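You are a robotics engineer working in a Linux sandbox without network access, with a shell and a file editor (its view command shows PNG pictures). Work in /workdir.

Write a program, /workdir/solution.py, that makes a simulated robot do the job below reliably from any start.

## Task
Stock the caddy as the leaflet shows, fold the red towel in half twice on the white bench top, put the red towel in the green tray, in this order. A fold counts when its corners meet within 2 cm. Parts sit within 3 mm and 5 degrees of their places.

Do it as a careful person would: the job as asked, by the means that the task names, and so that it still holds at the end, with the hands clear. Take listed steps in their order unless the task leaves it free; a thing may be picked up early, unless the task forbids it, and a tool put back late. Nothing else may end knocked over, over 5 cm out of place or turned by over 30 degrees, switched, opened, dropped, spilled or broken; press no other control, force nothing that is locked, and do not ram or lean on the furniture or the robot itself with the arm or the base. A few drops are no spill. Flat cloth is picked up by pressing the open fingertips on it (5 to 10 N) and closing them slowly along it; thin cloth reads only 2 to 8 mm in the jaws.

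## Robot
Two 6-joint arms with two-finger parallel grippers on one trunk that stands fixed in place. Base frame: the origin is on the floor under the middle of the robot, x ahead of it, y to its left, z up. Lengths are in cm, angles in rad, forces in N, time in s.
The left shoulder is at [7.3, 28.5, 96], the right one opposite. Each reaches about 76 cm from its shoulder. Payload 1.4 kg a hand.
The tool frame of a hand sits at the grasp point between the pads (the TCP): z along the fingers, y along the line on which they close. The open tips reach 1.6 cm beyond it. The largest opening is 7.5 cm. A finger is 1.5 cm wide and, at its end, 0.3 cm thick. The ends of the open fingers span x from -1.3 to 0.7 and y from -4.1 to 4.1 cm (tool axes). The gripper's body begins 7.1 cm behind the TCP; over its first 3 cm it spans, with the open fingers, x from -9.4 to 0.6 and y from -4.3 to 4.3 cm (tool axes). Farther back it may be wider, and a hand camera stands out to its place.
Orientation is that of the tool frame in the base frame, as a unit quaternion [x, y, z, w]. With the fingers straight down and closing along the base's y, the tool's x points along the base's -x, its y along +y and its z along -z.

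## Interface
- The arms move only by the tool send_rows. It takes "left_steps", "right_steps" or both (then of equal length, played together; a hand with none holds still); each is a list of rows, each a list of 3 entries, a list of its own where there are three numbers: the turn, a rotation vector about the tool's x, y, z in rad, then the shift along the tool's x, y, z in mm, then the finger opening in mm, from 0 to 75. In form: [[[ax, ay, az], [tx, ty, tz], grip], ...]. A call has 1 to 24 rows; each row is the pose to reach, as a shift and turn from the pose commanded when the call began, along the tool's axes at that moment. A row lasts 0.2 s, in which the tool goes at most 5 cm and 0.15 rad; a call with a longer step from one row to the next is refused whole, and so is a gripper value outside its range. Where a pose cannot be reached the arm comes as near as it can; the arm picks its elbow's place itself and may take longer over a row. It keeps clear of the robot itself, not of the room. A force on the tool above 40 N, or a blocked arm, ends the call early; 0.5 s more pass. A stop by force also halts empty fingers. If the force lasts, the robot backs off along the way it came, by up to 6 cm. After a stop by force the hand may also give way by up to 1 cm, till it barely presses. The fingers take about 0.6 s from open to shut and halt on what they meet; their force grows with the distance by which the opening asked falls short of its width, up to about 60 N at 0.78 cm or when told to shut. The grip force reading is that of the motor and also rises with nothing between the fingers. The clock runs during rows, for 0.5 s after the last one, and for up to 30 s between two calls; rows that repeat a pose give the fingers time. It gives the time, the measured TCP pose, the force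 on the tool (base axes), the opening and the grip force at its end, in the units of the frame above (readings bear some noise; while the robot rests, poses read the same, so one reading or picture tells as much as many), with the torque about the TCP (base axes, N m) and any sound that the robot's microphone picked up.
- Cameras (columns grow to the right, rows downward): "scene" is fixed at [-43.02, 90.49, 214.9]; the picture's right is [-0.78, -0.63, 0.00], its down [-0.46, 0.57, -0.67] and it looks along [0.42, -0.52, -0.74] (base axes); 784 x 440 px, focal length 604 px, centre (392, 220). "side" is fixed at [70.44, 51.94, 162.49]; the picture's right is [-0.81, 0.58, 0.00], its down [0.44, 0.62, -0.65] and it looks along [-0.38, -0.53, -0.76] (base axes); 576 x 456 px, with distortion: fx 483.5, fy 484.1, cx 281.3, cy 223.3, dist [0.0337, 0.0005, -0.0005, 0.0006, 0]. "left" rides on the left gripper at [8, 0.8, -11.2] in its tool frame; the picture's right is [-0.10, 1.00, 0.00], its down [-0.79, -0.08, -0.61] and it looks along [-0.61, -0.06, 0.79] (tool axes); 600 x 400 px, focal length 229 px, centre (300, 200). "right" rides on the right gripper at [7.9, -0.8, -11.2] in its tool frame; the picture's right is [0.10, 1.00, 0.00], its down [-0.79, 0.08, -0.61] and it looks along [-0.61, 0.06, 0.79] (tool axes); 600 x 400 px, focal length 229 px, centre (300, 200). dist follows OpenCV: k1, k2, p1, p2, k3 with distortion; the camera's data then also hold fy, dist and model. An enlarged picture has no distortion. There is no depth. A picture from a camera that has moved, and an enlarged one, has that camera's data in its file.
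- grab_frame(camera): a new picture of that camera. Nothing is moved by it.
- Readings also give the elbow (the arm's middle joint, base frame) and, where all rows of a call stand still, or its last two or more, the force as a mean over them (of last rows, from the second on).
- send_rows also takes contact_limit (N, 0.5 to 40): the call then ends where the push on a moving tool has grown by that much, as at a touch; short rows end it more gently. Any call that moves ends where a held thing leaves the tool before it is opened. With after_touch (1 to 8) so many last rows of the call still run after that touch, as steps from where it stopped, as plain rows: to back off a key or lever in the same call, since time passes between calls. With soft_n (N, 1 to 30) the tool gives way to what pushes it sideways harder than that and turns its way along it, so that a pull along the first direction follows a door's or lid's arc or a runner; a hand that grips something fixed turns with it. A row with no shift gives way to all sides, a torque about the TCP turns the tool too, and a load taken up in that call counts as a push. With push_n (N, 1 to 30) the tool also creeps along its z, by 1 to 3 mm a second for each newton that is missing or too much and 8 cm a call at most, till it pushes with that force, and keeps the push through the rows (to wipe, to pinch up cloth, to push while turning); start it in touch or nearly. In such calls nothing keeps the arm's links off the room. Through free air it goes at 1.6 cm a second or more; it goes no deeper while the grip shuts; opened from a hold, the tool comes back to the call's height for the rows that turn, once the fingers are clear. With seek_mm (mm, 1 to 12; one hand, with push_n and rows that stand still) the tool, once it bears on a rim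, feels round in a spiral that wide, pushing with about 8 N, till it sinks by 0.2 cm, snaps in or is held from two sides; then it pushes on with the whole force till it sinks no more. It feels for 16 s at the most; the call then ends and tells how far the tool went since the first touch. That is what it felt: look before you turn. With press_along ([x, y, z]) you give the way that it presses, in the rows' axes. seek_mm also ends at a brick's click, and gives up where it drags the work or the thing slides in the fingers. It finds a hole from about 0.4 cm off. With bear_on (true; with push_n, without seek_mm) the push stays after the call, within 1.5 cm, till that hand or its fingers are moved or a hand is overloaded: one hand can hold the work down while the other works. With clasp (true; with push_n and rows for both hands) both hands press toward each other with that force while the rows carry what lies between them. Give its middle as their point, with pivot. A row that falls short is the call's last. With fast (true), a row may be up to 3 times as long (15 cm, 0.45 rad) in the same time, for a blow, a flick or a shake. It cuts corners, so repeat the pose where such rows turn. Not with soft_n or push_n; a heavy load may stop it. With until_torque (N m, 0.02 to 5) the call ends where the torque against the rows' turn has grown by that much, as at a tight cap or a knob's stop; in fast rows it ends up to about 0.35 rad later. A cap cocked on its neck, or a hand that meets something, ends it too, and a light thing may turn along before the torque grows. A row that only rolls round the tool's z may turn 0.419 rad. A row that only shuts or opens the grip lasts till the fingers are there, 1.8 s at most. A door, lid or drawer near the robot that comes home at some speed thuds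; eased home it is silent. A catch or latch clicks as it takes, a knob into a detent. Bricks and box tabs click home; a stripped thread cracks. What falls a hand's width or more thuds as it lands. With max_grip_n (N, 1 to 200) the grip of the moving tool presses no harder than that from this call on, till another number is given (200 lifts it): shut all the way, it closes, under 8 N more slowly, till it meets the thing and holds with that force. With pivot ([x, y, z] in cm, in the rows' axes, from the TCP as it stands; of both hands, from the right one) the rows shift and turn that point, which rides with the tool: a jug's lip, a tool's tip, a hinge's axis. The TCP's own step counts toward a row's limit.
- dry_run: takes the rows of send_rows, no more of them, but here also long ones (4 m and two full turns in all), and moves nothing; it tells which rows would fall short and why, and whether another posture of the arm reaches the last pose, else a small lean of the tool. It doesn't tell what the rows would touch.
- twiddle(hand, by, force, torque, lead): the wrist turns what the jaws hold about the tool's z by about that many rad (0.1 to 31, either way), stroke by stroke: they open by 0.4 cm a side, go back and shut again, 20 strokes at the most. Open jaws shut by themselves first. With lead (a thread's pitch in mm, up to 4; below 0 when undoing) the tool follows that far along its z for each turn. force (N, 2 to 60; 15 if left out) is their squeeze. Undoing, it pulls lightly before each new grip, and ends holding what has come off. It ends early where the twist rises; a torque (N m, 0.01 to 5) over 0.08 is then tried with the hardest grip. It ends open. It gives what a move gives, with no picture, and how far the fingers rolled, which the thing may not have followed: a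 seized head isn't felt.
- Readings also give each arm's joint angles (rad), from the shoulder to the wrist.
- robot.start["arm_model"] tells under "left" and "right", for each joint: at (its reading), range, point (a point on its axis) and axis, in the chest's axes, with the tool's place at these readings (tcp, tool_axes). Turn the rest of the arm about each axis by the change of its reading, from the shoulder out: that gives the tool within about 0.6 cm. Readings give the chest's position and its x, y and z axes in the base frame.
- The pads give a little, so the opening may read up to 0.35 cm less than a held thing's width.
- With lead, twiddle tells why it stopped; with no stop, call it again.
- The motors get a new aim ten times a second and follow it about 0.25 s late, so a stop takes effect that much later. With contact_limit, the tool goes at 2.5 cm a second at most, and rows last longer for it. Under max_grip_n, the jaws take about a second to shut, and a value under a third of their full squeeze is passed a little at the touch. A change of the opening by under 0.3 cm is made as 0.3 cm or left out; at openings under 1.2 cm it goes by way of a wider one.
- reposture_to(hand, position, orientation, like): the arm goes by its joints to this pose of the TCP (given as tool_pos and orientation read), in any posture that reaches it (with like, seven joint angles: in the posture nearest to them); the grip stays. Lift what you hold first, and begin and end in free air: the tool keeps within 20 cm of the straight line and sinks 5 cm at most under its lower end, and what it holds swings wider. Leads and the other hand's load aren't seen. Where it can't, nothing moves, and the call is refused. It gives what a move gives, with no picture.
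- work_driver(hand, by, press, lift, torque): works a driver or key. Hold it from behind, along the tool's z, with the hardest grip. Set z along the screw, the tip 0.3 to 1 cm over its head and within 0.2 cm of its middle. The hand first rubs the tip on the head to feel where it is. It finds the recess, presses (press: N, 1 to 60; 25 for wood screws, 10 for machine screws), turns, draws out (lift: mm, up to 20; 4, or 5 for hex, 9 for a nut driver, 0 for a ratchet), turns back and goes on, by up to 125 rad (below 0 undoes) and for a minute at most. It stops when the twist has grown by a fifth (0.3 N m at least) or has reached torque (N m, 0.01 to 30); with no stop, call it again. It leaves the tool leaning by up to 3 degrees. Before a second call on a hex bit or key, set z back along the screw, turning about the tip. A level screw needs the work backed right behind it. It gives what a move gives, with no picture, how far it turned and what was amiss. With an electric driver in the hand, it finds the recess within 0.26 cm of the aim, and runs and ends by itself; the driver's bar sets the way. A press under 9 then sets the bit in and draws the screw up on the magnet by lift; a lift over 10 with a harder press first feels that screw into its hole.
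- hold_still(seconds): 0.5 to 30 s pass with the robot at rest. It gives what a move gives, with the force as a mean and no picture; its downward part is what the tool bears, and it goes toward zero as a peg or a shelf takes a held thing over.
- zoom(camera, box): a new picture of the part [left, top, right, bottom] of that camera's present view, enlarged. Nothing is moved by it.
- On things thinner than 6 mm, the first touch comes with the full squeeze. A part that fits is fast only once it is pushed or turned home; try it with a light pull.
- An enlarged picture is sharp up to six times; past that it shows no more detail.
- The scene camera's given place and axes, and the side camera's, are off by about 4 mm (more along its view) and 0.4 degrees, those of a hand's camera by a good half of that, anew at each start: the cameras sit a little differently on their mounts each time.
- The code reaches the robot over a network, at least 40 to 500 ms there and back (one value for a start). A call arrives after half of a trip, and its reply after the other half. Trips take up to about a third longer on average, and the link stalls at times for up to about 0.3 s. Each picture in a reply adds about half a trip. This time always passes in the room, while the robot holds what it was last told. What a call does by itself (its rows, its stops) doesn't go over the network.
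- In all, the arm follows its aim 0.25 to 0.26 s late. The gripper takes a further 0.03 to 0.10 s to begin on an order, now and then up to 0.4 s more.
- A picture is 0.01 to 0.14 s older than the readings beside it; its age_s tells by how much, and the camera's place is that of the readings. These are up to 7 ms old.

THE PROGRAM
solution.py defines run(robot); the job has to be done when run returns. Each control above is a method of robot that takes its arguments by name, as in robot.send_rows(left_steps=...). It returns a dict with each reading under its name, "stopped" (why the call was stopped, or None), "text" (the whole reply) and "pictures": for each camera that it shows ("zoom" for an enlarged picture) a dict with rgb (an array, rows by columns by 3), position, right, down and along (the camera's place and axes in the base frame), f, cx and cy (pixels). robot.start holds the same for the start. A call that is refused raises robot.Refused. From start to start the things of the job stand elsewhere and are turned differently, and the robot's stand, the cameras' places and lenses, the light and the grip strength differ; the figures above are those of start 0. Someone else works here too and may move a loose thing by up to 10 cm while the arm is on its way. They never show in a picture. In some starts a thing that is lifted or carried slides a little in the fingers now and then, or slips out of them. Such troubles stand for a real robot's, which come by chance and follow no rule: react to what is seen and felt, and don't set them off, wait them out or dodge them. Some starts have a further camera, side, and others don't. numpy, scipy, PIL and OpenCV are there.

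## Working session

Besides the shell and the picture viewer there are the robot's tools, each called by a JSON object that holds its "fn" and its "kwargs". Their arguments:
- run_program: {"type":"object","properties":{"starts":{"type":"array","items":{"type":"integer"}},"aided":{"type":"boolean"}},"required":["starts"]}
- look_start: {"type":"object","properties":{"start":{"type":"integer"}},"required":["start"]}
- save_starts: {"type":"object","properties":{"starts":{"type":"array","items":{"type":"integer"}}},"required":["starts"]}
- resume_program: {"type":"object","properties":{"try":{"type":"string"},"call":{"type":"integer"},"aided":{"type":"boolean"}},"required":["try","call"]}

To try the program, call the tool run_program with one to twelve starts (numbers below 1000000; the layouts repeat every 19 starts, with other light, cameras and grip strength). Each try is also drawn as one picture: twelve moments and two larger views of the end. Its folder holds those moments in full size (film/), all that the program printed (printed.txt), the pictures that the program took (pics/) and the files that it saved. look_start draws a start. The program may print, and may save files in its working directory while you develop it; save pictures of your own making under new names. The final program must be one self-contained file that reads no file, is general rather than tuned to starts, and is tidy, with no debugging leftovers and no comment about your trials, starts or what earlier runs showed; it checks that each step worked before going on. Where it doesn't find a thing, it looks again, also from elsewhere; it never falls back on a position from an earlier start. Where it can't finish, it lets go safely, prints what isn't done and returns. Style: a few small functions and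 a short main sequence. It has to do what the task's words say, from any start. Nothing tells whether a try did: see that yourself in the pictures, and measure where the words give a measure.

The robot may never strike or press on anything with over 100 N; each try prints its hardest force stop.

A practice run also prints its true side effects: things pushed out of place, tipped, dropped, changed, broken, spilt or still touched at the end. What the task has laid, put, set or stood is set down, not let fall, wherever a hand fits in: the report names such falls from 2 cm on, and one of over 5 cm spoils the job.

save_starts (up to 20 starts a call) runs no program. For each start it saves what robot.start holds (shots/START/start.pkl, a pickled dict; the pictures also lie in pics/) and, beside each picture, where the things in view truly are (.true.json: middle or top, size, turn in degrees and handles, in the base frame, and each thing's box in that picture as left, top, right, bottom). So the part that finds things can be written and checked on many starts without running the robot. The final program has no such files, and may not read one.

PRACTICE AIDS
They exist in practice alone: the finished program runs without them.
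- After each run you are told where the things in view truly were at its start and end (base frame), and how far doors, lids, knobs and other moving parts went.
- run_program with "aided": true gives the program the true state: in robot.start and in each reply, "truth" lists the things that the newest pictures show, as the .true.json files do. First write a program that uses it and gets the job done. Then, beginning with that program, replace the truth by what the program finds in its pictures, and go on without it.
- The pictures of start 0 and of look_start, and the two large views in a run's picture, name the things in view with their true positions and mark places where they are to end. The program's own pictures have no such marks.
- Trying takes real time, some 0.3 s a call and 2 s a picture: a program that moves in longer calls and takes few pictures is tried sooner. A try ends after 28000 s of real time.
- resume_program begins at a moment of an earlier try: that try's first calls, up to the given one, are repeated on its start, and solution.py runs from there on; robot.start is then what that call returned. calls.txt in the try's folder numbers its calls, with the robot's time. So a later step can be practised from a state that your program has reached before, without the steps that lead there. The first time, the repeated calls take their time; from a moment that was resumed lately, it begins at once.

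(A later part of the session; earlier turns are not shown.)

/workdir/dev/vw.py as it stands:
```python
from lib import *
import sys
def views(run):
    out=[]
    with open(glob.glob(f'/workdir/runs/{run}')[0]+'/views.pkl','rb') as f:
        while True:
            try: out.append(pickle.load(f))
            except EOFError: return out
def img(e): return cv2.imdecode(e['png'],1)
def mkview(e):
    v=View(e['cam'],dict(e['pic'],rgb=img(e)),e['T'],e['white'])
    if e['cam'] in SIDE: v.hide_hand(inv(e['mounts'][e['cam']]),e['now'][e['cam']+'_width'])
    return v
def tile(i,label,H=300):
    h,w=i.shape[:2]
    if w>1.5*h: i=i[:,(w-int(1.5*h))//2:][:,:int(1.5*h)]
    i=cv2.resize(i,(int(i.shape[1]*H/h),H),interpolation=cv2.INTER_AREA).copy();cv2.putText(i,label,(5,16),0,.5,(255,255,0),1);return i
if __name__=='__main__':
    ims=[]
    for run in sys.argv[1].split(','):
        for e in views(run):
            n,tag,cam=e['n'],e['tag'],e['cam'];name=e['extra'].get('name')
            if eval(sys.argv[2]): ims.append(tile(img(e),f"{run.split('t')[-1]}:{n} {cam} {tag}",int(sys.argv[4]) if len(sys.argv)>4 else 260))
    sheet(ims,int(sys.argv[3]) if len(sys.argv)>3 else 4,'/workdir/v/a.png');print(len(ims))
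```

```bash
cd /workdir/runs; for s in 14 6; do echo == $s; sed -n '1,/FAILED/p' 007_start$s/log.txt | cut -c1-260 | head -40; done; grep -H "STOP\|NOTE" 007_start*/log.txt | cut -c1-200
```

```text
== 14
[31 64 p11] layout 14 {'in0': 1.0, 'f1': 'H', 'iu': 1.3, 'op1': 4.5, 'drag': 12, 'op2': 7, 'al': 5.5, 'dir': 95, 't': 55} [-0.29  0.17]
[38 80 p14] survey {'spray': [32.1, -24.6], 'lotion': [62.2, -47.3], 'horn': [42.9, -13.0], 'teal': [36.6, -44.2], 'yellow': [38.5, -26.4], 'blue': [36.3, -15.3], 'green': [43.1, -57.9], 'pink': [38.3, -52.5], 'grey': [43.0, -34.4]}
[50 97 p15] take spray True 3.38 35.7 moved [0.12 0.35] tilt 28
[55 104 p16]   sight NO CADDY
[55 104 p16] REFIND
[64 127 p20]   sight  foot [-11.97   1.84  16.06] dheld [0.54 0.01 0.53] 6.0 err [ 0.49 -0.19 -0.3 ] tilt 15.9 11
[69 139 p21]   sight  foot [0.1  0.08 2.22] dheld [-0.36  0.03 -0.29] 3.9 err [ 0.25  0.04 -0.24] tilt 3.7 6
[76 151 p21]   lower True [0.03 0.24 0.42] [-0.04 -0.04 -0.43] [-0.17 -0.01 -0.69] [-0.16 -0.01 -1.3 ] [-0.05 -0.07 -1.88] 7 true (array([-0.3 ,  0.1 , -1.65]), 2)
[79 157 p22]   seated True (array([-0.2 ,  0.1 , -2.25]), 0)
[88 170 p23] take lotion True 4.4 35.4 moved [ 0.54 -0.22] tilt 28
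[92 180 p24]   sight  foot [-11.22   1.48  15.26] dheld [ 0.09 -0.09  0.42] 1.3 err [ 0.02 -0.    0.02] tilt 7.1 8
[96 190 p25]   sight  foot [-0.51  0.04  1.28] dheld [0.09 0.18 0.  ] 0.6 err [ 0.1   0.03 -0.12] tilt 0.1 0
[102 201 p25]   lower False [-0.5   0.02  0.01] [0.14 0.09 0.66] [-0.22 -0.06 -0.37] [ 0.48  0.09 -0.18] [ 0.36 -0.11 -0.21] 6 true (array([ 0.2, -0.1,  0. ]), 1)
[106 208 p26]   sight  foot [-0.02  0.06  2.33] dheld [-0.18  0.   -0.08] 1.0 err [ 0.1  -0.06 -0.07] tilt 0.8 0
[112 219 p26]   lower True [0.43 0.09 1.55] [0.06 0.05 0.59] [-0.   -0.07 -0.08] [-0.05 -0.02 -0.94] [ 0.08 -0.07 -2.16] 6 true (array([-0. , -0.1, -2.2]), 1)
[115 227 p27]   seated True (array([-0.1, -0.1, -2.2]), 0)
[119 232 p28] take horn False 5.8 0.1 moved [0. 0.] tilt 50
[127 246 p31] survey {'horn': [43.0, -13.0], 'teal': [36.7, -44.2], 'yellow': [38.4, -26.2], 'blue': [36.2, -15.7], 'green': [43.1, -58.0], 'pink': [38.2, -52.5], 'grey': [43.0, -34.9]}
[134 253 p32] take horn False 5.8 0.2 moved [0. 0.] tilt 50
[142 267 p35] survey {'horn': [42.9, -13.0], 'teal': [36.7, -44.1], 'yellow': [38.5, -26.2], 'blue': [36.2, -15.7], 'green': [43.2, -58.0], 'pink': [38.4, -52.2], 'grey': [42.9, -34.9]}
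[148 275 p36] take horn False 5.84 0.0 moved [0. 0.] tilt 50
[156 287 p39] survey {'horn': [42.9, -13.0], 'teal': [36.6, -44.2], 'yellow': [38.5, -26.2], 'blue': [36.1, -15.7], 'green': [43.1, -58.0], 'pink': [38.2, -52.5], 'grey': [43.0, -34.2]}
[163 294 p40] take horn False 5.86 0.0 moved [0. 0.] tilt 50
[171 307 p43] survey {'horn': [42.9, -13.0], 'teal': [36.6, -44.1], 'yellow': [38.5, -26.2], 'blue': [36.3, -14.8], 'green': [43.1, -58.0], 'pink': [38.3, -52.6], 'grey': [42.9, -34.9]}
[171 307 p43] FAILED the horn thing is not in its pocket
== 6
[31 54 p11] layout 6 {'in0': 1.0, 'f1': 'H', 'iu': 1.0, 'op1': 3.6, 'drag': 12, 'op2': 7, 'al': 7, 'dir': 95, 't': 12} [0.16 0.01]
[47 88 p17] survey {'spray': [33.4, -19.5], 'lotion': [33.8, -32.4], 'horn': [53.1, -9.3], 'teal': [36.2, -45.9], 'yellow': [37.5, -13.2], 'blue': [27.6, -53.3], 'green': [50.5, -50.1], 'pink': [24.6, -21.7], 'grey': [24.1, -39.2]}
[56 103 p18] take spray True 3.4 36.3 moved [ 0.14 -0.04] tilt 21
[60 111 p19]   sight  foot [-10.81   1.96  17.03] dheld [0.05 0.13 0.06] 0.9 err [ 0.12  0.06 -0.03] tilt 1.7 3
[65 122 p20]   sight  foot [ 0.04 -0.1   1.87] dheld [-0.03 -0.1   0.04] 0.2 err [ 0.23  0.   -0.08] tilt 0.2 1
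[70 133 p20]   lower True [-0.03 -0.21  0.92] [0.03 0.03 0.49] [ 0.05  0.04 -0.31] [ 0.    0.02 -0.82] [-0.    0.06 -2.19] 6 true (array([-0.2 ,  0.1 , -2.15]), 1)
[73 136 p21]   seated True (array([-0.3 ,  0.1 , -2.25]), 0)
[83 149 p22] take lotion True 4.4 38.0 moved [ 0.02 -0.16] tilt 21
[86 157 p23]   sight  foot [-9.49  4.52 15.77] dheld [ 0.15  0.23 -0.01] 0.3 err [0.2  0.05 0.07] tilt 2.5 2
[91 166 p24]   sight  foot [-0.39 -0.05  1.43] dheld [ 0.07 -0.11  0.1 ] 0.4 err [ 0.15  0.08 -0.07] tilt 0.5 1
[97 174 p24]   lower True [ 0.15 -0.01  1.11] [-0.08 -0.03  0.33] [-0.04  0.02 -0.31] [-0.06  0.15 -0.82] [ 0.04  0.04 -2.12] 6 true (array([-0.1, -0.1, -2. ]), 1)
[100 179 p25]   seated True (array([-0.2, -0.1, -2.2]), 0)
[110 193 p26] take horn True 3.92 37.5 moved [-0.09 -0.06] tilt 21
[118 208 p26] NOTE heard heard: thud survey
[138 246 p35] survey {'teal': [36.2, -45.8], 'yellow': [37.5, -13.6], 'blue': [27.6, -53.3], 'green': [50.5, -50.1], 'pink': [24.7, -21.4], 'grey': [24.1, -39.3]}
[161 281 p44] survey {'teal': [36.2, -45.8], 'yellow': [37.5, -13.6], 'blue': [27.7, -53.3], 'green': [50.5, -50.1], 'pink': [24.7, -21.7], 'grey': [24.2, -39.3]}
[184 321 p53] survey {'teal': [36.2, -45.8], 'yellow': [37.5, -13.6], 'blue': [27.7, -53.3], 'green': [50.5, -50.2], 'pink': [24.7, -21.2], 'grey': [24.1, -39.3]}
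[207 359 p62] survey {'teal': [36.2, -45.8], 'yellow': [37.5, -13.6], 'blue': [27.7, -53.3], 'green': [50.6, -50.2], 'pink': [24.7, -21.4], 'grey': [24.2, -39.3]}
[207 359 p62] FAILED the horn thing is not in its pocket
007_start0/log.txt:[356 614 p65] STOP stopped in row 4 (left hand): the held thing left the tool; the commanded pose is now the measured one
007_start0/log.txt:[383 701 p66] NOTE right as far as the arm can: row 1 (row 1: joint 4 at its end (1 is at the shoulder); short by 0.8 cm and 0.017 rad) pinched right
007_start0/log.txt:[424 783 p71] STOP stopped in row 3 (right hand): the force on the tool passed its limit at 40 N (the readings are from after the
007_start0/log.txt:[518 1068 p88] NOTE left  proached as far as the arm can: row 4 (row 4: the arm would meet the other arm; short by 1.2 cm and 0.052 rad) hang3
007_start0/log.txt:[519 1075 p89] NOTE left  proached as far as the arm can: row 1 (row 1: the arm would meet the other arm; short by 1.1 cm and 0.052 rad) hang4
007_start0/log.txt:[521 1086 p91] NOTE left  pproached as far as the arm can: row 1 (row 1: the arm would meet the other arm; short by 1.6 cm and 0.07 rad) fold2 held
007_start0/log.txt:[522 1093 p91] NOTE left  pproached as far as the arm can: row 1 (row 1: the arm would meet the other arm; short by 1.6 cm and 0.07 rad) fold2 held
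007_start12/log.txt:[154 286 p29] STOP stopped in row 19 (right hand): the arm was blocked (forearm on something outside); the commanded pose is now 
007_start12/log.txt:[222 489 p38] STOP stopped in row 3 (right hand): the force on the tool passed its limit at 40 N (the readings are from after the
007_start12/log.txt:[310 771 p56] NOTE left  proached as far as the arm can: row 3 (row 3: the arm would meet the other arm; short by 0.4 cm and 0.017 rad) hang4
007_start12/log.txt:[318 791 p58] NOTE left  approached as far as the arm can: row 2 (row 2: the arm would meet the other arm; short by 1.2 cm and 0.0 rad) fold2 held
007_start12/log.txt:[319 791 p58] NOTE left  proached as far as the arm can: row 1 (row 1: the arm would meet the other arm; short by 1.6 cm and 0.035 rad) fold2 held
007_start12/log.txt:[320 792 p58] NOTE right approached as far as the arm can: row 3 (row 3: the arm would meet the other arm; short by 1.0 cm and 0.0 rad) fold2 held
007_start14/log.txt:[176 311 p43] STOP stopped in row 8 (right hand): the force on the tool passed its limit at 40 N (the readings are from after the
007_start14/log.txt:[218 433 p48] NOTE left  as the arm can: row 11 (row 11: the arm can't take that pose from this posture; short by 0.9 cm and 0.017 rad) hang1
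007_start14/log.txt:[293 631 p60] STOP stopped in row 6 (left hand): the force on the tool passed its limit at 40 N (the readings are from after the 
007_start14/log.txt:[294 632 p60] NOTE left  as far as the arm can: row 1 (row 1: joint 4 at its end (1 is at the shoulder); short by 2.8 cm and 0.052 rad) fold1
007_start14/log.txt:[295 634 p61] NOTE left  as far as the arm can: row 1 (row 1: joint 4 at its end (1 is at the shoulder); short by 1.3 cm and 0.017 rad) over3
007_start14/log.txt:[296 635 p61] NOTE left  as far as the arm can: row 1 (row 1: joint 4 at its end (1 is at the shoulder); short by 1.4 cm and 0.017 rad) over3
007_start14/log.txt:[301 641 p61] NOTE left  d as far as the arm can: row 1 (row 1: joint 4 at its end (1 is at the shoulder); short by 1.0 cm and 0.0 rad) over3
007_start14/log.txt:[302 644 p63] NOTE left  as far as the arm can: row 1 (row 1: joint 4 at its end (1 is at the shoulder); short by 1.5 cm and 0.035 rad) lift3
007_start14/log.txt:[304 648 p66] NOTE left   as far as the arm can: row 1 (row 1: joint 4 at its end (1 is at the shoulder); short by 2.1 cm and 0.07 rad) hang3
007_start14/log.txt:[305 650 p67] NOTE left  as far as the arm can: row 1 (row 1: joint 4 at its end (1 is at the shoulder); short by 1.7 cm and 0.035 rad) hang4
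007_start14/log.txt:[306 651 p67] NOTE left  as far as the arm can: row 1 (row 1: joint 4 at its end (1 is at the shoulder); short by 1.6 cm and 0.035 rad) hang4
007_start14/log.txt:[309 657 p69] NOTE left  as far as the arm can: row 1 (row 1: joint 4 at its end (1 is at the shoulder); short by 1.1 cm and 0.035 rad) fold2 held
007_start14/log.txt:[311 661 p69] NOTE left  as far as the arm can: row 1 (row 1: joint 4 at its end (1 is at the shoulder); short by 2.2 cm and 0.105 rad) fold2 held
007_start14/log.txt:[313 666 p72] NOTE left  as far as the arm can: row 1 (row 1: joint 4 at its end (1 is at the shoulder); short by 2.4 cm and 0.087 rad) fold2
007_start14/log.txt:[314 667 p72] NOTE left  as far as the arm can: row 1 (row 1: joint 4 at its end (1 is at the shoulder); short by 2.0 cm and 0.052 rad) fold2
007_start14/log.txt:[315 668 p72] NOTE left  as far as the arm can: row 1 (row 1: joint 4 at its end (1 is at the shoulder); short by 0.9 cm and 0.035 rad) fold2
007_start14/log.txt:[316 669 p72] NOTE left  as far as the arm can: row 1 (row 1: joint 4 at its end (1 is at the shoulder); short by 1.0 cm and 0.035 rad) fold2
007_start14/log.txt:[317 670 p72] NOTE left  as far as the arm can: row 1 (row 1: joint 4 at its end (1 is at the shoulder); short by 1.0 cm and 0.035 rad) fold2
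007_start14/log.txt:[317 671 p72] NOTE left  as far as the arm can: row 1 (row 1: joint 4 at its end (1 is at the shoulder); short by 1.0 cm and 0.035 rad) fold2
007_start14/log.txt:[318 672 p72] NOTE left  as far as the arm can: row 1 (row 1: joint 4 at its end (1 is at the shoulder); short by 0.9 cm and 0.035 rad) fold2
007_start14/log.txt:[319 674 p72] NOTE left  as far as the arm can: row 1 (row 1: joint 4 at its end (1 is at the shoulder); short by 1.0 cm and 0.035 rad) fold2
007_start14/log.txt:[320 675 p72] NOTE left  as far as the arm can: row 1 (row 1: joint 4 at its end (1 is at the shoulder); short by 1.0 cm and 0.035 rad) fold2
007_start14/log.txt:[321 676 p72] NOTE left  as far as the arm can: row 1 (row 1: joint 4 at its end (1 is at the shoulder); short by 0.9 cm and 0.035 rad) fold2
007_start14/log.txt:[322 677 p72] NOTE left  as far as the arm can: row 1 (row 1: joint 4 at its end (1 is at the shoulder); short by 1.0 cm and 0.035 rad) fold2
007_start14/log.txt:[322 678 p72] NOTE left  as far as the arm can: row 1 (row 1: joint 4 at its end (1 is at the shoulder); short by 1.0 cm and 0.035 rad) fold2
007_start14/log.txt:[323 679 p72] NOTE left  as far as the arm can: row 1 (row 1: joint 4 at its end (1 is at the shoulder); short by 0.9 cm and 0.035 rad) fold2
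007_start14/log.txt:[324 680 p72] NOTE left  as far as the arm can: row 1 (row 1: joint 4 at its end (1 is at the shoulder); short by 1.0 cm and 0.035 rad) fold2
007_start14/log.txt:[325 683 p73] NOTE left  as far as the arm can: row 1 (row 1: joint 4 at its end (1 is at the shoulder); short by 0.8 cm and 0.017 rad) over4
007_start14/log.txt:[326 684 p73] NOTE left  as far as the arm can: row 1 (row 1: joint 4 at its end (1 is at the shoulder); short by 0.8 cm and 0.017 rad) over4
007_start14/log.txt:[327 685 p73] NOTE left  as far as the arm can: row 1 (row 1: joint 4 at its end (1 is at the shoulder); short by 0.8 cm and 0.017 rad) over4
007_start14/log.txt:[328 686 p73] NOTE left  as far as the arm can: row 1 (row 1: joint 4 at its end (1 is at the shoulder); short by 0.8 cm and 0.017 rad) over4
007_start14/log.txt:[329 687 p73] NOTE left  as far as the arm can: row 1 (row 1: joint 4 at its end (1 is at the shoulder); short by 0.8 cm and 0.017 rad) over4
007_start14/log.txt:[330 688 p73] NOTE left  as far as the arm can: row 1 (row 1: joint 4 at its end (1 is at the shoulder); short by 0.8 cm and 0.017 rad) over4
007_start14/log.txt:[330 689 p73] NOTE left  as far as the arm can: row 1 (row 1: joint 4 at its end (1 is at the shoulder); short by 0.8 cm and 0.017 rad) over4
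007_start14/log.txt:[331 691 p73] NOTE left  as far as the arm can: row 1 (row 1: joint 4 at its end (1 is at the shoulder); short by 0.8 cm and 0.017 rad) over4
007_start14/log.txt:[332 693 p73] NOTE left  as far as the arm can: row 1 (row 1: joint 4 at its end (1 is at the shoulder); short by 0.8 cm and 0.017 rad) over4
007_start14/log.txt:[333 694 p73] NOTE left  as far as the arm can: row 1 (row 1: joint 4 at its end (1 is at the shoulder); short by 0.8 cm and 0.017 rad) over4
007_start14/log.txt:[334 695 p73] NOTE left  as far as the arm can: row 1 (row 1: joint 4 at its end (1 is at the shoulder); short by 0.7 cm and 0.017 rad) over4
007_start14/log.txt:[335 696 p73] NOTE left  as far as the arm can: row 1 (row 1: joint 4 at its end (1 is at the shoulder); short by 0.8 cm and 0.017 rad) over4
007_start14/log.txt:[336 699 p75] NOTE left  d as far as the arm can: row 2 (row 2: joint 4 at its end (1 is at the shoulder); short by 0.6 cm and 0.0 rad) under4
007_start14/log.txt:[338 704 p77] NOTE left  as far as the arm can: row 1 (row 1: joint 4 at its end (1 is at the shoulder); short by 1.5 cm and 0.052 rad) pinch4
007_start14/log.txt:[339 705 p77] NOTE left   as far as the arm can: row 1 (row 1: joint 4 at its end (1 is at the shoulder); short by 1.6 cm and 0.07 rad) pinch4
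007_start14/log.txt:[340 708 p79] NOTE left  as far as the arm can: row 1 (row 1: joint 4 at its end (1 is at the shoulder); short by 2.2 cm and 0.105 rad) lift4
007_start14/log.txt:[341 711 p80] NOTE left  as far as the arm can: row 1 (row 1: joint 4 at its end (1 is at the shoulder); short by 1.6 cm and 0.052 rad) hang5
007_start14/log.txt:[342 712 p80] NOTE left  as far as the arm can: row 1 (row 1: joint 4 at its end (1 is at the shoulder); short by 1.6 cm and 0.052 rad) hang5
007_start14/log.txt:[343 713 p80] NOTE left  as far as the arm can: row 1 (row 1: joint 4 at its end (1 is at the shoulder); short by 1.6 cm and 0.052 rad) hang5
007_start14/log.txt:[344 715 p80] NOTE left  as far as the arm can: row 1 (row 1: joint 4 at its end (1 is at the shoulder); short by 1.6 cm and 0.052 rad) hang5
007_start14/log.txt:[345 716 p80] NOTE left  as far as the arm can: row 1 (row 1: joint 4 at its end (1 is at the shoulder); short by 1.6 cm and 0.052 rad) hang5
007_start14/log.txt:[346 717 p80] NOTE left  as far as the arm can: row 1 (row 1: joint 4 at its end (1 is at the shoulder); short by 1.6 cm and 0.052 rad) hang5
007_start14/log.txt:[346 718 p80] NOTE left  as far as the arm can: row 1 (row 1: joint 4 at its end (1 is at the shoulder); short by 1.6 cm and 0.052 rad) hang5
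< truncated lines 110-114 >
...14/log.txt:[351 724 p80] NOTE left  as far as the arm can: row 1 (row 1: joint 4 at its end (1 is at the shoulder); short by 1.7 cm and 0.052 rad) hang5
007_start14/log.txt:[353 728 p81] NOTE left  as far as the arm can: row 1 (row 1: joint 4 at its end (1 is at the shoulder); short by 1.1 cm and 0.052 rad) tray held
007_start14/log.txt:[354 729 p81] NOTE left  as far as the arm can: row 1 (row 1: joint 4 at its end (1 is at the shoulder); short by 3.8 cm and 0.052 rad) tray held
007_start15/log.txt:[55 109 p16] NOTE right of reach, approached as far as the arm can: row 6 (row 6: the arm is stretched; short by 0.9 cm and 0.017 rad) sight
007_start15/log.txt:[135 278 p42] NOTE right r as the arm can: row 1 (row 1: the arm can't take that pose from this posture; short by 2.0 cm and 0.035 rad) sight
007_start15/log.txt:[174 354 p55] NOTE heard heard: thud sight
007_start15/log.txt:[257 614 p64] NOTE right  far as the arm can: row 20 (row 20: joint 4 at its end (1 is at the shoulder); short by 0.9 cm and 0.017 rad) lift2
007_start15/log.txt:[294 732 p72] STOP stopped in row 6 (left hand): the force on the tool passed its limit at 40 N (the readings are from after the 
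007_start15/log.txt:[296 735 p72] STOP stopped in row 9 (left hand): the force on the tool passed its limit at 43 N (the readings are from after the 
007_start15/log.txt:[300 740 p73] STOP stopped in row 16 (left hand): the force on the tool passed its limit at 41 N (the readings are from after the
007_start15/log.txt:[304 744 p73] STOP stopped in row 16 (left hand): the force on the tool passed its limit at 42 N (the readings are from after the
007_start15/log.txt:[315 757 p78] NOTE left  proached as far as the arm can: row 5 (row 5: the arm would meet the other arm; short by 0.4 cm and 0.017 rad) hang3
007_start15/log.txt:[316 758 p79] NOTE left  proached as far as the arm can: row 1 (row 1: the arm would meet the other arm; short by 0.9 cm and 0.017 rad) hang4
007_start18/log.txt:[60 101 p16] NOTE right roached as far as the arm can: row 1 (row 1: the arm would meet the robot's body; short by 0.9 cm and 0.0 rad) take
007_start18/log.txt:[400 626 p55] NOTE right approached as far as the arm can: row 5 (row 5: the arm would meet the other arm; short by 1.2 cm and 0.0 rad) pinched left
007_start18/log.txt:[402 632 p56] NOTE right approached as far as the arm can: row 1 (row 1: the arm would meet the other arm; short by 1.2 cm and 0.0 rad) over right
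007_start18/log.txt:[403 635 p56] NOTE right proached as far as the arm can: row 1 (row 1: the arm would meet the other arm; short by 1.3 cm and 0.017 rad) over right
007_start18/log.txt:[457 757 p59] NOTE right proached as far as the arm can: row 4 (row 4: the arm would meet the other arm; short by 1.0 cm and 0.017 rad) flat1
007_start18/log.txt:[459 761 p61] NOTE right proached as far as the arm can: row 2 (row 2: the arm would meet the other arm; short by 1.3 cm and 0.017 rad) over2
007_start18/log.txt:[460 762 p61] NOTE right approached as far as the arm can: row 1 (row 1: the arm would meet the other arm; short by 1.0 cm and 0.0 rad) over2
007_start18/log.txt:[505 820 p69] NOTE left  proached as far as the arm can: row 1 (row 1: the arm would meet the other arm; short by 1.3 cm and 0.035 rad) fold1
007_start18/log.txt:[508 824 p69] STOP stopped in row 11 (left hand): the force on the tool passed its limit at 40 N (the readings are from after the
007_start18/log.txt:[512 831 p70] STOP stopped in row 17 (left hand): the force on the tool passed its limit at 41 N (the readings are from after the
007_start18/log.txt:[530 900 p75] NOTE left  approached as far as the arm can: row 4 (row 4: the arm would meet the other arm; short by 0.4 cm and 0.0 rad) hang3
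007_start18/log.txt:[532 907 p76] NOTE left  proached as far as the arm can: row 1 (row 1: the arm would meet the other arm; short by 1.4 cm and 0.017 rad) hang4
007_start18/log.txt:[533 911 p76] NOTE left  proached as far as the arm can: row 1 (row 1: the arm would meet the other arm; short by 1.5 cm and 0.035 rad) hang4
007_start18/log.txt:[547 946 p78] STOP stopped in row 3 (left hand): the arm was blocked (hand on the other arm); the commanded pose is now the measu
007_start18/log.txt:[547 946 p78] NOTE left  proached as far as the arm can: row 2 (row 2: the arm would meet the other arm; short by 1.1 cm and 0.035 rad) fold2 held
007_start18/log.txt:[568 989 p86] NOTE left  oached as far as the arm can: row 19 (row 19: the arm would meet the other arm; short by 0.8 cm and 0.017 rad) pinch4
007_start2/log.txt:[526 914 p73] STOP stopped in row 6 (left hand): the force on the tool passed its limit at 40 N (the readings are from after the 
007_start2/log.txt:[530 918 p74] STOP stopped in row 2 (left hand): the force on the tool passed its limit at 41 N (the readings are from after the 
007_start2/log.txt:[578 1038 p85] STOP stopped in row 3 (left hand): the force on the tool passed its limit at 40 N (the readings are from after the 
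007_start2/log.txt:[583 1050 p88] STOP stopped in row 3 (left hand): the force on the tool passed its limit at 40 N (the readings are from after the 
007_start3/log.txt:[384 727 p67] STOP stopped in row 7 (left hand): the held thing left the tool; the commanded pose is now the measured one
007_start5/log.txt:[439 900 p82] NOTE left  r as the arm can: row 1 (row 1: the arm can't take that pose from this posture; short by 0.0 cm and 0.052 rad) fold2 held
007_start5/log.txt:[454 917 p86] STOP stopped in row 6 (left hand): the force on the tool passed its limit at 40 N (the readings are from after the 
007_start6/log.txt:[118 208 p26] NOTE heard heard: thud survey
007_start6/log.txt:[212 365 p62] STOP stopped in row 20 (right hand): the arm was blocked (forearm on something outside); the commanded pose is now 
007_start6/log.txt:[313 650 p79] STOP stopped in row 6 (left hand): the arm was blocked; the commanded pose is now the measured one
007_start7/log.txt:[476 778 p61] STOP stopped in row 7 (left hand): the held thing left the tool; the commanded pose is now the measured one
007_start7/log.txt:[525 928 p69] STOP stopped in row 3 (left hand): the force on the tool passed its limit at 43 N (the readings are from after the 
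007_start7/log.txt:[529 933 p70] STOP stopped in row 16 (left hand): the force on the tool passed its limit at 42 N (the readings are from after the
007_start7/log.txt:[533 937 p70] STOP stopped in row 15 (left hand): the force on the tool passed its limit at 42 N (the readings are from after the
007_start7/log.txt:[548 959 p75] NOTE left  approached as far as the arm can: row 4 (row 4: the arm would meet the other arm; short by 0.3 cm and 0.0 rad) hang3
007_start8/log.txt:[427 719 p71] NOTE right proached as far as the arm can: row 12 (row 12: the arm would meet the other arm; short by 0.4 cm and 0.0 rad) pinched left
007_start8/log.txt:[430 728 p72] NOTE right approached as far as the arm can: row 1 (row 1: the arm would meet the other arm; short by 1.1 cm and 0.0 rad) over right
007_start8/log.txt:[431 730 p72] NOTE right approached as far as the arm can: row 1 (row 1: the arm would meet the other arm; short by 1.3 cm and 0.0 rad) over right
007_start8/log.txt:[436 744 p72] NOTE left  pproached as far as the arm can: row 4 (row 4: the arm would meet the other arm; short by 1.8 cm and 0.14 rad) pinched right
007_start8/log.txt:[437 748 p72] NOTE left  proached as far as the arm can: row 2 (row 2: the arm would meet the other arm; short by 0.6 cm and 0.017 rad) pinched right
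007_start8/log.txt:[438 752 p72] NOTE left  proached as far as the arm can: row 2 (row 2: the arm would meet the other arm; short by 0.4 cm and 0.017 rad) pinched right
007_start8/log.txt:[439 755 p72] NOTE left  proached as far as the arm can: row 1 (row 1: the arm would meet the other arm; short by 0.4 cm and 0.017 rad) pinched right
007_start8/log.txt:[446 774 p73] NOTE left  proached as far as the arm can: row 9 (row 9: the arm would meet the other arm; short by 1.3 cm and 0.035 rad) hang1
007_start8/log.txt:[446 774 p73] NOTE right proached as far as the arm can: row 9 (row 9: the arm would meet the other arm; short by 1.1 cm and 0.035 rad) hang1
007_start8/log.txt:[447 776 p73] NOTE left  approached as far as the arm can: row 1 (row 1: the arm would meet the other arm; short by 0.6 cm and 0.0 rad) laid1
007_start8/log.txt:[448 779 p73] NOTE left  approached as far as the arm can: row 1 (row 1: the arm would meet the other arm; short by 0.6 cm and 0.0 rad) laid1
007_start8/log.txt:[449 782 p73] NOTE left  approached as far as the arm can: row 1 (row 1: the arm would meet the other arm; short by 0.5 cm and 0.0 rad) laid1
007_start8/log.txt:[450 785 p73] NOTE left  approached as far as the arm can: row 1 (row 1: the arm would meet the other arm; short by 0.6 cm and 0.0 rad) laid1
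007_start8/log.txt:[451 788 p73] NOTE left  approached as far as the arm can: row 1 (row 1: the arm would meet the other arm; short by 0.5 cm and 0.0 rad) laid1
007_start8/log.txt:[452 791 p73] NOTE left  approached as far as the arm can: row 1 (row 1: the arm would meet the other arm; short by 0.6 cm and 0.0 rad) laid1
007_start8/log.txt:[453 794 p73] NOTE left  approached as far as the arm can: row 1 (row 1: the arm would meet the other arm; short by 0.6 cm and 0.0 rad) laid1
007_start8/log.txt:[457 801 p73] NOTE right approached as far as the arm can: row 1 (row 1: the arm would meet the other arm; short by 1.4 cm and 0.0 rad) laid1
007_start8/log.txt:[458 802 p73] NOTE right approached as far as the arm can: row 1 (row 1: the arm would meet the other arm; short by 1.5 cm and 0.0 rad) laid1
007_start8/log.txt:[468 813 p75] NOTE left  approached as far as the arm can: row 5 (row 5: the arm would meet the other arm; short by 2.1 cm and 0.0 rad) flat1
007_start8/log.txt:[470 819 p77] NOTE left  approached as far as the arm can: row 4 (row 4: the arm would meet the other arm; short by 0.8 cm and 0.0 rad) over2
007_start8/log.txt:[488 926 p77] STOP stopped in row 6 (left hand): the arm was blocked (arm near the other arm); the commanded pose is now the meas
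007_start8/log.txt:[489 932 p77] NOTE left  proached as far as the arm can: row 1 (row 1: the arm would meet the other arm; short by 0.4 cm and 0.017 rad) lift2
007_start8/log.txt:[490 935 p77] STOP stopped in row 1 (left hand): the arm was blocked (hand on the other arm); the commanded pose is now the measu
007_start8/log.txt:[490 935 p77] NOTE left  proached as far as the arm can: row 1 (row 1: the arm would meet the other arm; short by 0.9 cm and 0.035 rad) lift2
007_start8/log.txt:[491 941 p77] STOP stopped in row 6 (left hand): the arm was blocked (hand on the other arm); the commanded pose is now the measu
007_start8/log.txt:[492 944 p77] STOP stopped in row 3 (left hand): the arm was blocked (hand on the other arm); the commanded pose is now the measu
007_start8/log.txt:[498 960 p78] NOTE left  pproached as far as the arm can: row 8 (row 8: the arm would meet the other arm; short by 2.1 cm and 0.07 rad) hang1
007_start8/log.txt:[498 960 p78] NOTE right proached as far as the arm can: row 8 (row 8: the arm would meet the other arm; short by 1.2 cm and 0.035 rad) hang1
007_start8/log.txt:[499 962 p78] NOTE left  approached as far as the arm can: row 1 (row 1: the arm would meet the other arm; short by 0.5 cm and 0.0 rad) laid1
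007_start8/log.txt:[500 965 p78] NOTE left  approached as far as the arm can: row 1 (row 1: the arm would meet the other arm; short by 0.5 cm and 0.0 rad) laid1
007_start8/log.txt:[501 967 p78] NOTE left  approached as far as the arm can: row 1 (row 1: the arm would meet the other arm; short by 0.3 cm and 0.0 rad) laid1
007_start8/log.txt:[502 970 p78] NOTE left  approached as far as the arm can: row 1 (row 1: the arm would meet the other arm; short by 0.3 cm and 0.0 rad) laid1
007_start8/log.txt:[503 973 p78] NOTE left  approached as far as the arm can: row 1 (row 1: the arm would meet the other arm; short by 0.4 cm and 0.0 rad) laid1
007_start8/log.txt:[504 976 p78] NOTE left  approached as far as the arm can: row 1 (row 1: the arm would meet the other arm; short by 0.3 cm and 0.0 rad) laid1
007_start8/log.txt:[505 979 p78] NOTE left  approached as far as the arm can: row 1 (row 1: the arm would meet the other arm; short by 0.4 cm and 0.0 rad) laid1
007_start8/log.txt:[507 989 p78] NOTE left  approached as far as the arm can: row 1 (row 1: the arm would meet the other arm; short by 1.0 cm and 0.0 rad) laid1
007_start8/log.txt:[518 1005 p80] NOTE left  proached as far as the arm can: row 3 (row 3: the arm would meet the other arm; short by 0.8 cm and 0.017 rad) flat1
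007_start8/log.txt:[518 1005 p80] NOTE right proached as far as the arm can: row 3 (row 3: the arm would meet the other arm; short by 1.3 cm and 0.052 rad) flat1
007_start8/log.txt:[519 1006 p80] STOP stopped in row 1 (left hand): the arm was blocked (hand on the other arm); the commanded pose is now the measu
007_start8/log.txt:[519 1006 p80] NOTE left  approached as far as the arm can: row 1 (row 1: the arm would meet the other arm; short by 0.8 cm and 0.0 rad) flat1
007_start8/log.txt:[519 1006 p80] NOTE right proached as far as the arm can: row 1 (row 1: the arm would meet the other arm; short by 0.7 cm and 0.017 rad) flat1
007_start8/log.txt:[520 1008 p80] NOTE right proached as far as the arm can: row 3 (row 3: the arm would meet the other arm; short by 1.3 cm and 0.017 rad) flat1
007_start8/log.txt:[526 1016 p82] NOTE right proached as far as the arm can: row 1 (row 1: the arm would meet the other arm; short by 1.2 cm and 0.052 rad) lift2
007_start8/log.txt:[530 1026 p85] NOTE left  pproached as far as the arm can: row 9 (row 9: the arm would meet the other arm; short by 0.9 cm and 0.07 rad) hang2
007_start8/log.txt:[530 1026 p85] NOTE right proached as far as the arm can: row 9 (row 9: the arm would meet the other arm; short by 0.5 cm and 0.035 rad) hang2
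007_start8/log.txt:[533 1033 p86] NOTE left  approached as far as the arm can: row 4 (row 4: the arm would meet the other arm; short by 1.2 cm and 0.0 rad) fold1 held
007_start8/log.txt:[546 1046 p88] NOTE left  r as the arm can: row 6 (row 6: the arm can't take that pose from this posture; short by 0.9 cm and 0.017 rad) fold1
007_start8/log.txt:[549 1049 p89] STOP stopped in row 8 (left hand): the force on the tool passed its limit at 42 N (the readings are from after the 
007_start8/log.txt:[588 1106 p101] STOP stopped in row 6 (left hand): the force on the tool passed its limit at 40 N (the readings are from after the 
007_start9/log.txt:[425 814 p68] STOP stopped in row 6 (left hand): the force on the tool passed its limit at 40 N (the readings are from after the 
007_start9/log.txt:[428 817 p68] STOP stopped in row 8 (left hand): the force on the tool passed its limit at 44 N (the readings are from after the 
```

```bash
cd /workdir/runs; for s in 18 2 0 15 9 12 14 7 3 5 6 8; do echo "== $s $(grep -o "'f1': '.'" 007_start$s/log.txt) $(grep -o "'t': [^}]*" 007_start$s/log.txt)"; grep " flat1 w\| F1 \| F2 \| fold2 held w" 007_start$s/log.txt | sed 's/^\[[^]]*\] //' | cut -c1-150; done
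```

```text
== 18 'f1': 'H' 't': 55
flat1 w 7.5 7.45 26.8 24.9 75.1 | 51.4 31.3 74.8 | 51.5 16.0 74.3 | 37.4 15.5 74.3 0.34 79.8 tips
F1 [-24.6  -6.4   0.3] [-14.1  -0.5   0. ]
fold2 held w 0.8 7.5 43.0 16.7 76.0 | 46.5 20.4 92.2 | 53.2 19.1 74.3 | 37.6 16.4 74.3 0.16 98.2 tips [44.8 16.6 95.4]
F2 [[-1.3, -0.5, -1.0], [-1.4, 0.1, 3.0], [9.4, 1.2, -1.0], [-6.8, -0.9, -1.0]]
== 2 'f1': 'H' 't': 35
flat1 w 7.48 7.5 37.5 30.9 74.7 | 66.0 33.0 74.9 | 67.1 -8.8 74.3 | 38.1 -9.6 74.5 0.97 75.3 tips
F1 [-0.8 -1.3  2.9] [-0.3  1.7  0.7]
fold2 held w 0.73 7.48 64.1 31.0 74.5 | 65.6 30.2 74.3 | 65.8 27.9 74.3 | 60.7 29.4 74.3 0.27 77.8 tips [45.6 21.9 75.8]
F2 [[0.0, 1.4, 0.1], [1.5, 0.6, -0.1], [1.8, -1.7, -0.1], [-3.4, -0.2, -0.1]]
== 0 'f1': 'M' 't': 'keep'
flat1 w 7.49 7.49 25.5 15.5 75.7 | 53.9 19.2 74.3 | 54.9 -22.5 74.3 | 25.9 -22.6 74.5 0.94 76.6 tips
flat1 w 7.45 7.49 25.3 16.3 76.6 | 53.6 19.5 74.3 | 54.6 -22.4 74.3 | 25.9 -23.2 74.5 0.93 76.7 tips
F1 [-0.5 -0.1 -0.4] [-1.1 -0.3  0. ]
fold2 held w 0.72 7.49 49.1 -5.0 79.7 | 49.6 -5.0 80.5 | 48.0 -9.1 79.7 | 47.7 -5.8 76.1 0.09 99.8 tips [38.7 -6.1 96.1]
== 15 'f1': 'H' 't': 55
flat1 w 7.49 7.46 33.4 17.2 74.8 | 57.6 17.9 74.3 | 63.1 -21.2 75.9 | 35.0 -23.5 74.3 0.95 76.7 tips
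F1 [2.  0.2 1.3] [-0.6  1.   1.8]
fold2 held w 0.0 7.49 32.1 19.1 75.6 | 30.1 18.9 74.3 | 32.9 -21.5 74.3 | 32.3 -20.5 76.1 0.47 76.9 tips [42.9 -9.8 94.5]
F2 [[0.3, 20.1, 0.5], [-1.7, 19.9, -0.8], [1.0, -20.5, -0.8], [0.4, -19.5, 1.0]]
== 9 'f1': 'H' 't': 12
flat1 w 7.5 7.45 34.3 25.9 74.8 | 63.3 26.0 74.7 | 58.5 -15.1 74.3 | 33.5 -14.6 74.3 0.95 76.5 tips
F1 [ 0.  -1.2  2.4] [-0.3  0.8  0.6]
fold2 held w 0.71 7.5 55.9 21.4 74.3 | 55.0 17.0 74.3 | 55.4 16.2 74.6 | 55.1 17.4 75.3 0.25 78.2 tips [41.3 16.7 75.7]
F2 [[0.5, 3.4, -0.4], [-0.3, -1.0, -0.4], [0.1, -1.8, 0.0], [-0.2, -0.6, 0.6]]
== 12 'f1': 'M' 't': 68
flat1 w 7.47 7.47 32.3 26.1 74.8 | 60.0 27.5 74.8 | 60.6 -14.1 74.3 | 32.3 -14.1 74.5 0.93 75.9 tips
flat1 w 7.5 7.5 32.8 26.2 75.5 | 61.9 27.4 74.8 | 61.7 -14.4 74.3 | 33.0 -13.6 74.7 0.96 75.7 tips
F1 [-1.3 -0.1 -0.9] [-0.7 -0.1 -0.3]
fold2 held w 0.8 7.39 54.7 3.6 74.6 | 55.8 5.0 75.7 | 53.8 0.3 75.9 | 50.7 0.5 74.3 0.09 95.8 tips [45.1  2.1 92.5]
F2 [[0.9, 0.1, 0.1], [1.8, 1.7, -0.0], [0.4, -0.8, -0.0], [-3.2, -0.9, 0.1]]
== 14 'f1': 'H' 't': 55
flat1 w 7.5 7.5 33.1 24.4 74.5 | 62.7 25.0 74.8 | 61.3 -16.8 74.3 | 31.9 -13.1 74.5 0.95 79.0 tips
F1 [0.5 0.5 2.4] [2.2 0.6 0.8]
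fold2 held w 0.0 7.5 33.9 27.7 76.7 | 33.4 27.2 74.3 | 34.1 -11.4 75.5 | 36.3 -10.8 76.3 0.49 78.5 tips [28.7  5.2 98.3]
F2 [[-0.5, 19.5, 1.0], [-1.0, 19.0, -1.4], [-0.4, -19.6, -0.2], [1.8, -19.0, 0.6]]
== 7 'f1': 'H' 't': 35
flat1 w 7.49 7.5 26.0 26.0 74.3 | 52.0 30.1 74.8 | 55.0 -11.6 74.3 | 26.3 -14.7 74.3 0.95 76.5 tips
F1 [-0.2 -0.7  1.3] [0.  0.5 0.5]
fold2 held w 0.0 7.49 28.3 25.9 75.6 | 28.5 26.6 74.3 | 28.6 -15.2 74.6 | 28.6 -14.7 75.1 0.51 76.3 tips [34.9 20.8 75.9]
F2 [[-0.2, 20.4, 0.5], [0.1, 20.9, -0.5], [0.1, -21.0, -0.2], [0.1, -20.4, 0.3]]
== 3 'f1': 'M' 't': 'keep'
flat1 w 7.48 7.52 28.2 20.9 74.5 | 57.4 21.3 74.8 | 57.5 -20.6 74.3 | 28.4 -20.0 74.3 0.99 74.9 tips
F1 [-0.7  0.2 -1.1] [-0.9 -0.1 -0.3]
fold2 held w 0.72 7.52 56.4 8.5 74.7 | 55.7 8.0 75.5 | 47.8 5.2 74.3 | 55.2 7.7 74.3 0.24 77.6 tips [35.4 12.  75.8]
== 5 'f1': 'H' 't': 55
flat1 w 7.52 7.52 27.0 25.9 74.6 | 51.8 26.1 74.3 | 57.0 -13.5 74.3 | 28.0 -14.3 74.3 0.96 76.9 tips
F1 [-0.8 -1.4  1.5] [-0.7  1.4  0.6]
fold2 held w 0.88 7.44 30.8 4.1 74.7 | 32.0 4.2 74.3 | 32.4 3.0 74.2 | 30.6 -2.4 76.8 0.24 78.6 tips [34.7 15.6 74.8]
F2 [[-0.6, 1.9, -0.3], [0.6, 2.0, -0.7], [1.0, 0.8, -0.8], [-0.9, -4.7, 1.8]]
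== 6 'f1': 'H' 't': 12
flat1 w 7.45 7.45 26.1 25.6 74.7 | 55.5 26.7 74.6 | 54.6 -15.2 74.3 | 26.1 -15.2 74.4 0.98 74.9 tips
F1 [-0.4 -1.6  2. ] [0.4 0.1 1. ]
fold2 held w 0.81 7.51 30.1 6.0 74.3 | 32.2 0.9 74.3 | 30.2 0.8 74.3 | 30.7 1.2 75.7 0.27 78.7 tips [34.8 20.6 75.9]
F2 [[-0.7, 3.8, -0.3], [1.3, -1.3, -0.3], [-0.6, -1.4, -0.3], [-0.1, -1.0, 1.1]]
== 8 'f1': 'M' 't': 68
flat1 w 7.48 7.46 39.1 9.8 76.0 | 48.7 4.8 74.3 | 59.2 -7.9 74.3 | 54.1 7.7 74.2 0.26 79.2 tips
flat1 w 7.5 7.46 37.4 4.7 74.6 | 56.3 5.9 74.9 | 54.4 -12.6 74.3 | 48.5 -5.7 74.3 0.35 81.5 tips
F1 [-18.9  -1.1  -0.3] [-5.9  6.9  0. ]
fold2 held w 0.0 7.5 37.4 4.7 74.6 | 56.3 5.9 74.9 | 54.4 -12.6 74.3 | 48.5 -5.7 74.3 0.35 81.5 tips [35.7 15.6 75.6]
F2 [[-11.8, 6.7, 0.1], [7.1, 7.8, 0.4], [5.3, -10.7, -0.2], [-0.6, -3.8, -0.2]]
```

```bash
cd /workdir/dev; python3 vw.py 007_start3 "n>=56 and cam!='scene'" 7 190
```

```text
26
```

View /workdir/v/a.png

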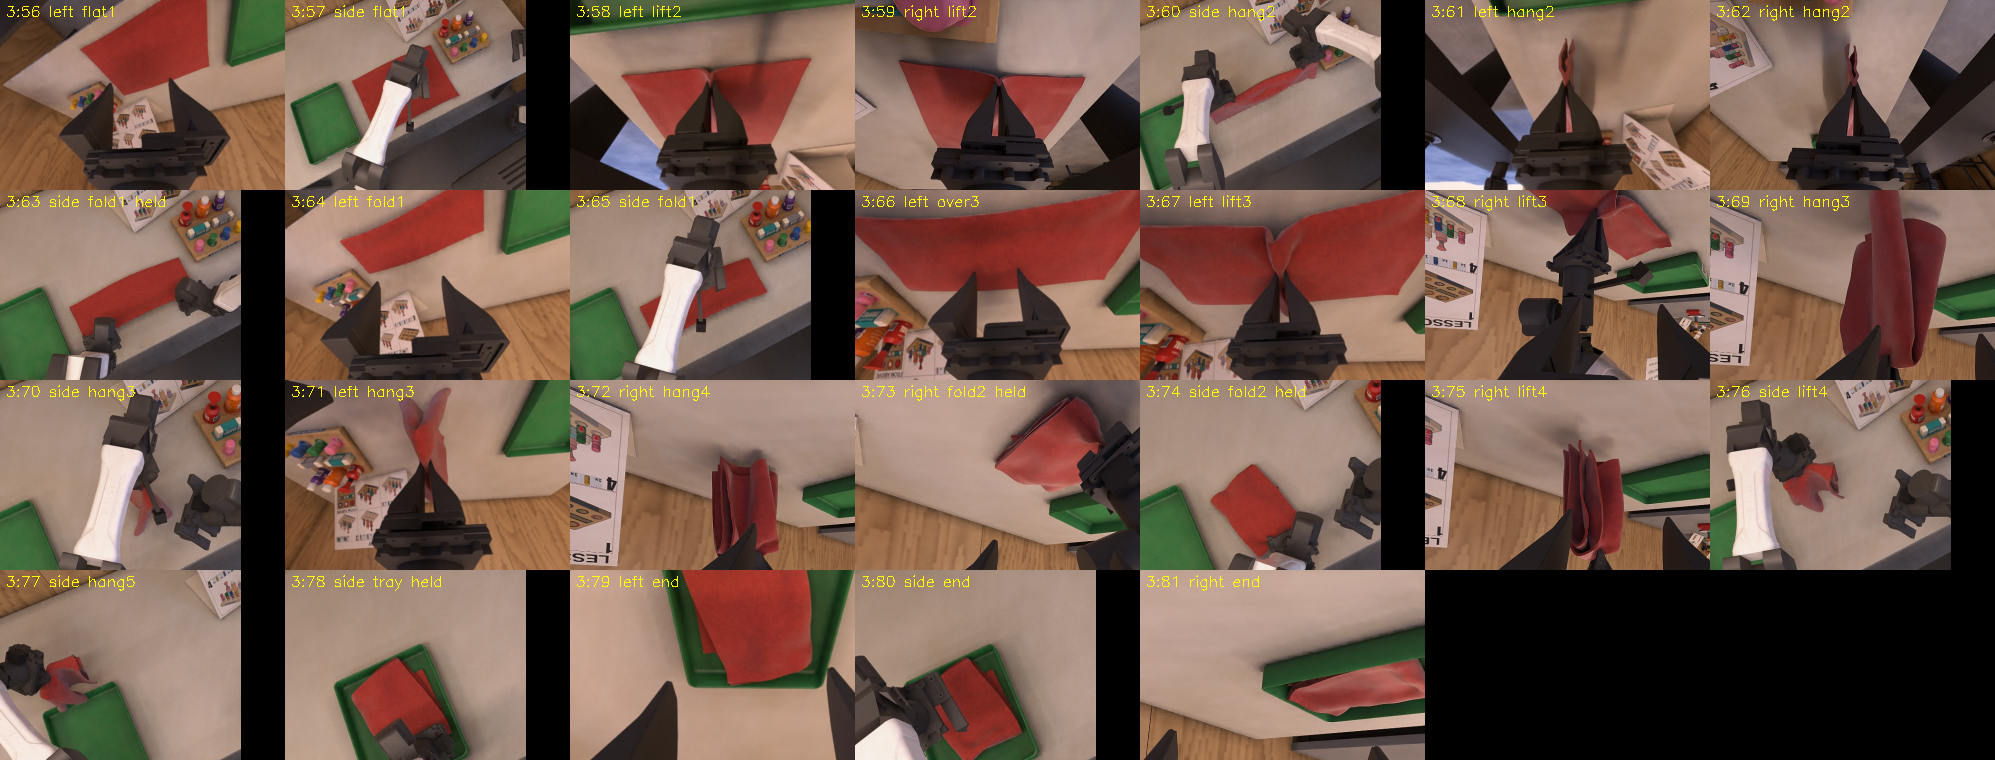

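```bash
cd /workdir/runs; for s in 2 9 5 6; do echo "== $s"; grep " fold2 w\| pinch4 w\| lift4 w\| end w" 007_start$s/log.txt | sed 's/^\[[^]]*\] //' | cut -c1-150; done; cd ../dev;  python3 vw.py 007_start2,007_start9,007_start5,007_start6 "(tag in('fold2',) and cam=='left') or (tag in ('over4','pinch4','lift4') and cam=='right') or (tag in('pinch4','end') and cam=='left')" 6 210
```

```text
== 2
fold2 w 7.5 7.48 64.0 31.0 74.5 | 65.5 30.2 74.3 | 65.8 27.9 74.3 | 60.6 29.4 74.3 0.28 77.0 tips
pinch4 w 5.63 7.48 64.0 31.0 74.5 | 65.5 30.2 74.3 | 65.8 27.9 74.3 | 60.6 29.4 74.3 0.27 77.0 tips
lift4 w 0.86 7.48 61.8 29.5 84.2 | 60.7 28.7 81.3 | 61.2 27.8 80.2 | 58.9 31.3 83.9 0.09 103.5 tips [59.9 21.9 98.2]
end w 7.46 7.48 66.5 55.0 75.5 | 68.3 55.0 74.7 | 67.8 53.8 74.7 | 56.5 52.3 74.8 0.26 77.8 tips
== 9
fold2 w 7.5 7.5 55.9 21.4 74.3 | 55.0 17.0 74.3 | 55.4 16.2 74.7 | 55.1 17.4 75.3 0.26 78.1 tips
pinch4 w 0.53 7.5 55.9 21.4 74.3 | 55.2 17.0 74.3 | 55.5 16.2 74.6 | 55.4 17.4 75.3 0.26 78.1 tips [40.5 16.2 74.5]
lift4 w 0.49 7.5 50.9 24.7 81.9 | 54.7 17.9 74.5 | 54.9 18.6 76.4 | 49.9 20.6 78.4 0.11 99.3 tips [53.1 16.2 96.2]
end w 7.48 7.5 59.8 53.1 75.9 | 62.3 28.5 74.4 | 50.3 33.3 74.7 | 61.3 47.3 74.7 0.31 80.0 tips
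== 5
fold2 w 7.48 7.44 30.8 4.1 74.7 | 32.0 4.2 74.3 | 32.4 3.0 74.2 | 30.6 -2.5 76.8 0.24 78.6 tips
pinch4 w 0.0 7.44 30.8 4.1 74.7 | 32.0 4.2 74.3 | 32.4 3.0 74.2 | 30.6 -2.5 76.8 0.24 78.6 tips [36.7 19.6 74.7]
lift4 w 0.0 7.44 30.8 4.1 74.7 | 32.0 4.2 74.3 | 32.4 3.0 74.2 | 30.6 -2.5 76.8 0.24 78.6 tips [37.7  6.8 98. ]
end w 7.52 7.44 30.8 4.1 74.7 | 32.0 4.2 74.3 | 32.4 3.0 74.2 | 30.6 -2.5 76.8 0.24 78.6 tips
== 6
fold2 w 7.51 7.51 30.1 6.0 74.3 | 32.1 0.9 74.3 | 30.2 0.8 74.3 | 30.7 1.2 75.7 0.28 77.5 tips
pinch4 w 1.08 7.51 30.0 5.8 74.3 | 31.9 0.7 74.3 | 30.0 0.6 74.3 | 30.5 1.3 75.6 0.23 79.1 tips [35.7 17.4 74.6]
lift4 w 1.05 7.51 28.4 2.0 84.7 | 30.5 0.7 80.0 | 29.7 0.5 80.5 | 31.6 -1.5 81.1 0.08 100.2 tips [36.7  3.8 95.6]
end w 7.51 7.51 43.1 32.6 74.7 | 48.3 34.6 74.7 | 49.5 35.0 74.9 | 49.2 36.7 76.6 0.27 77.8 tips
24
```

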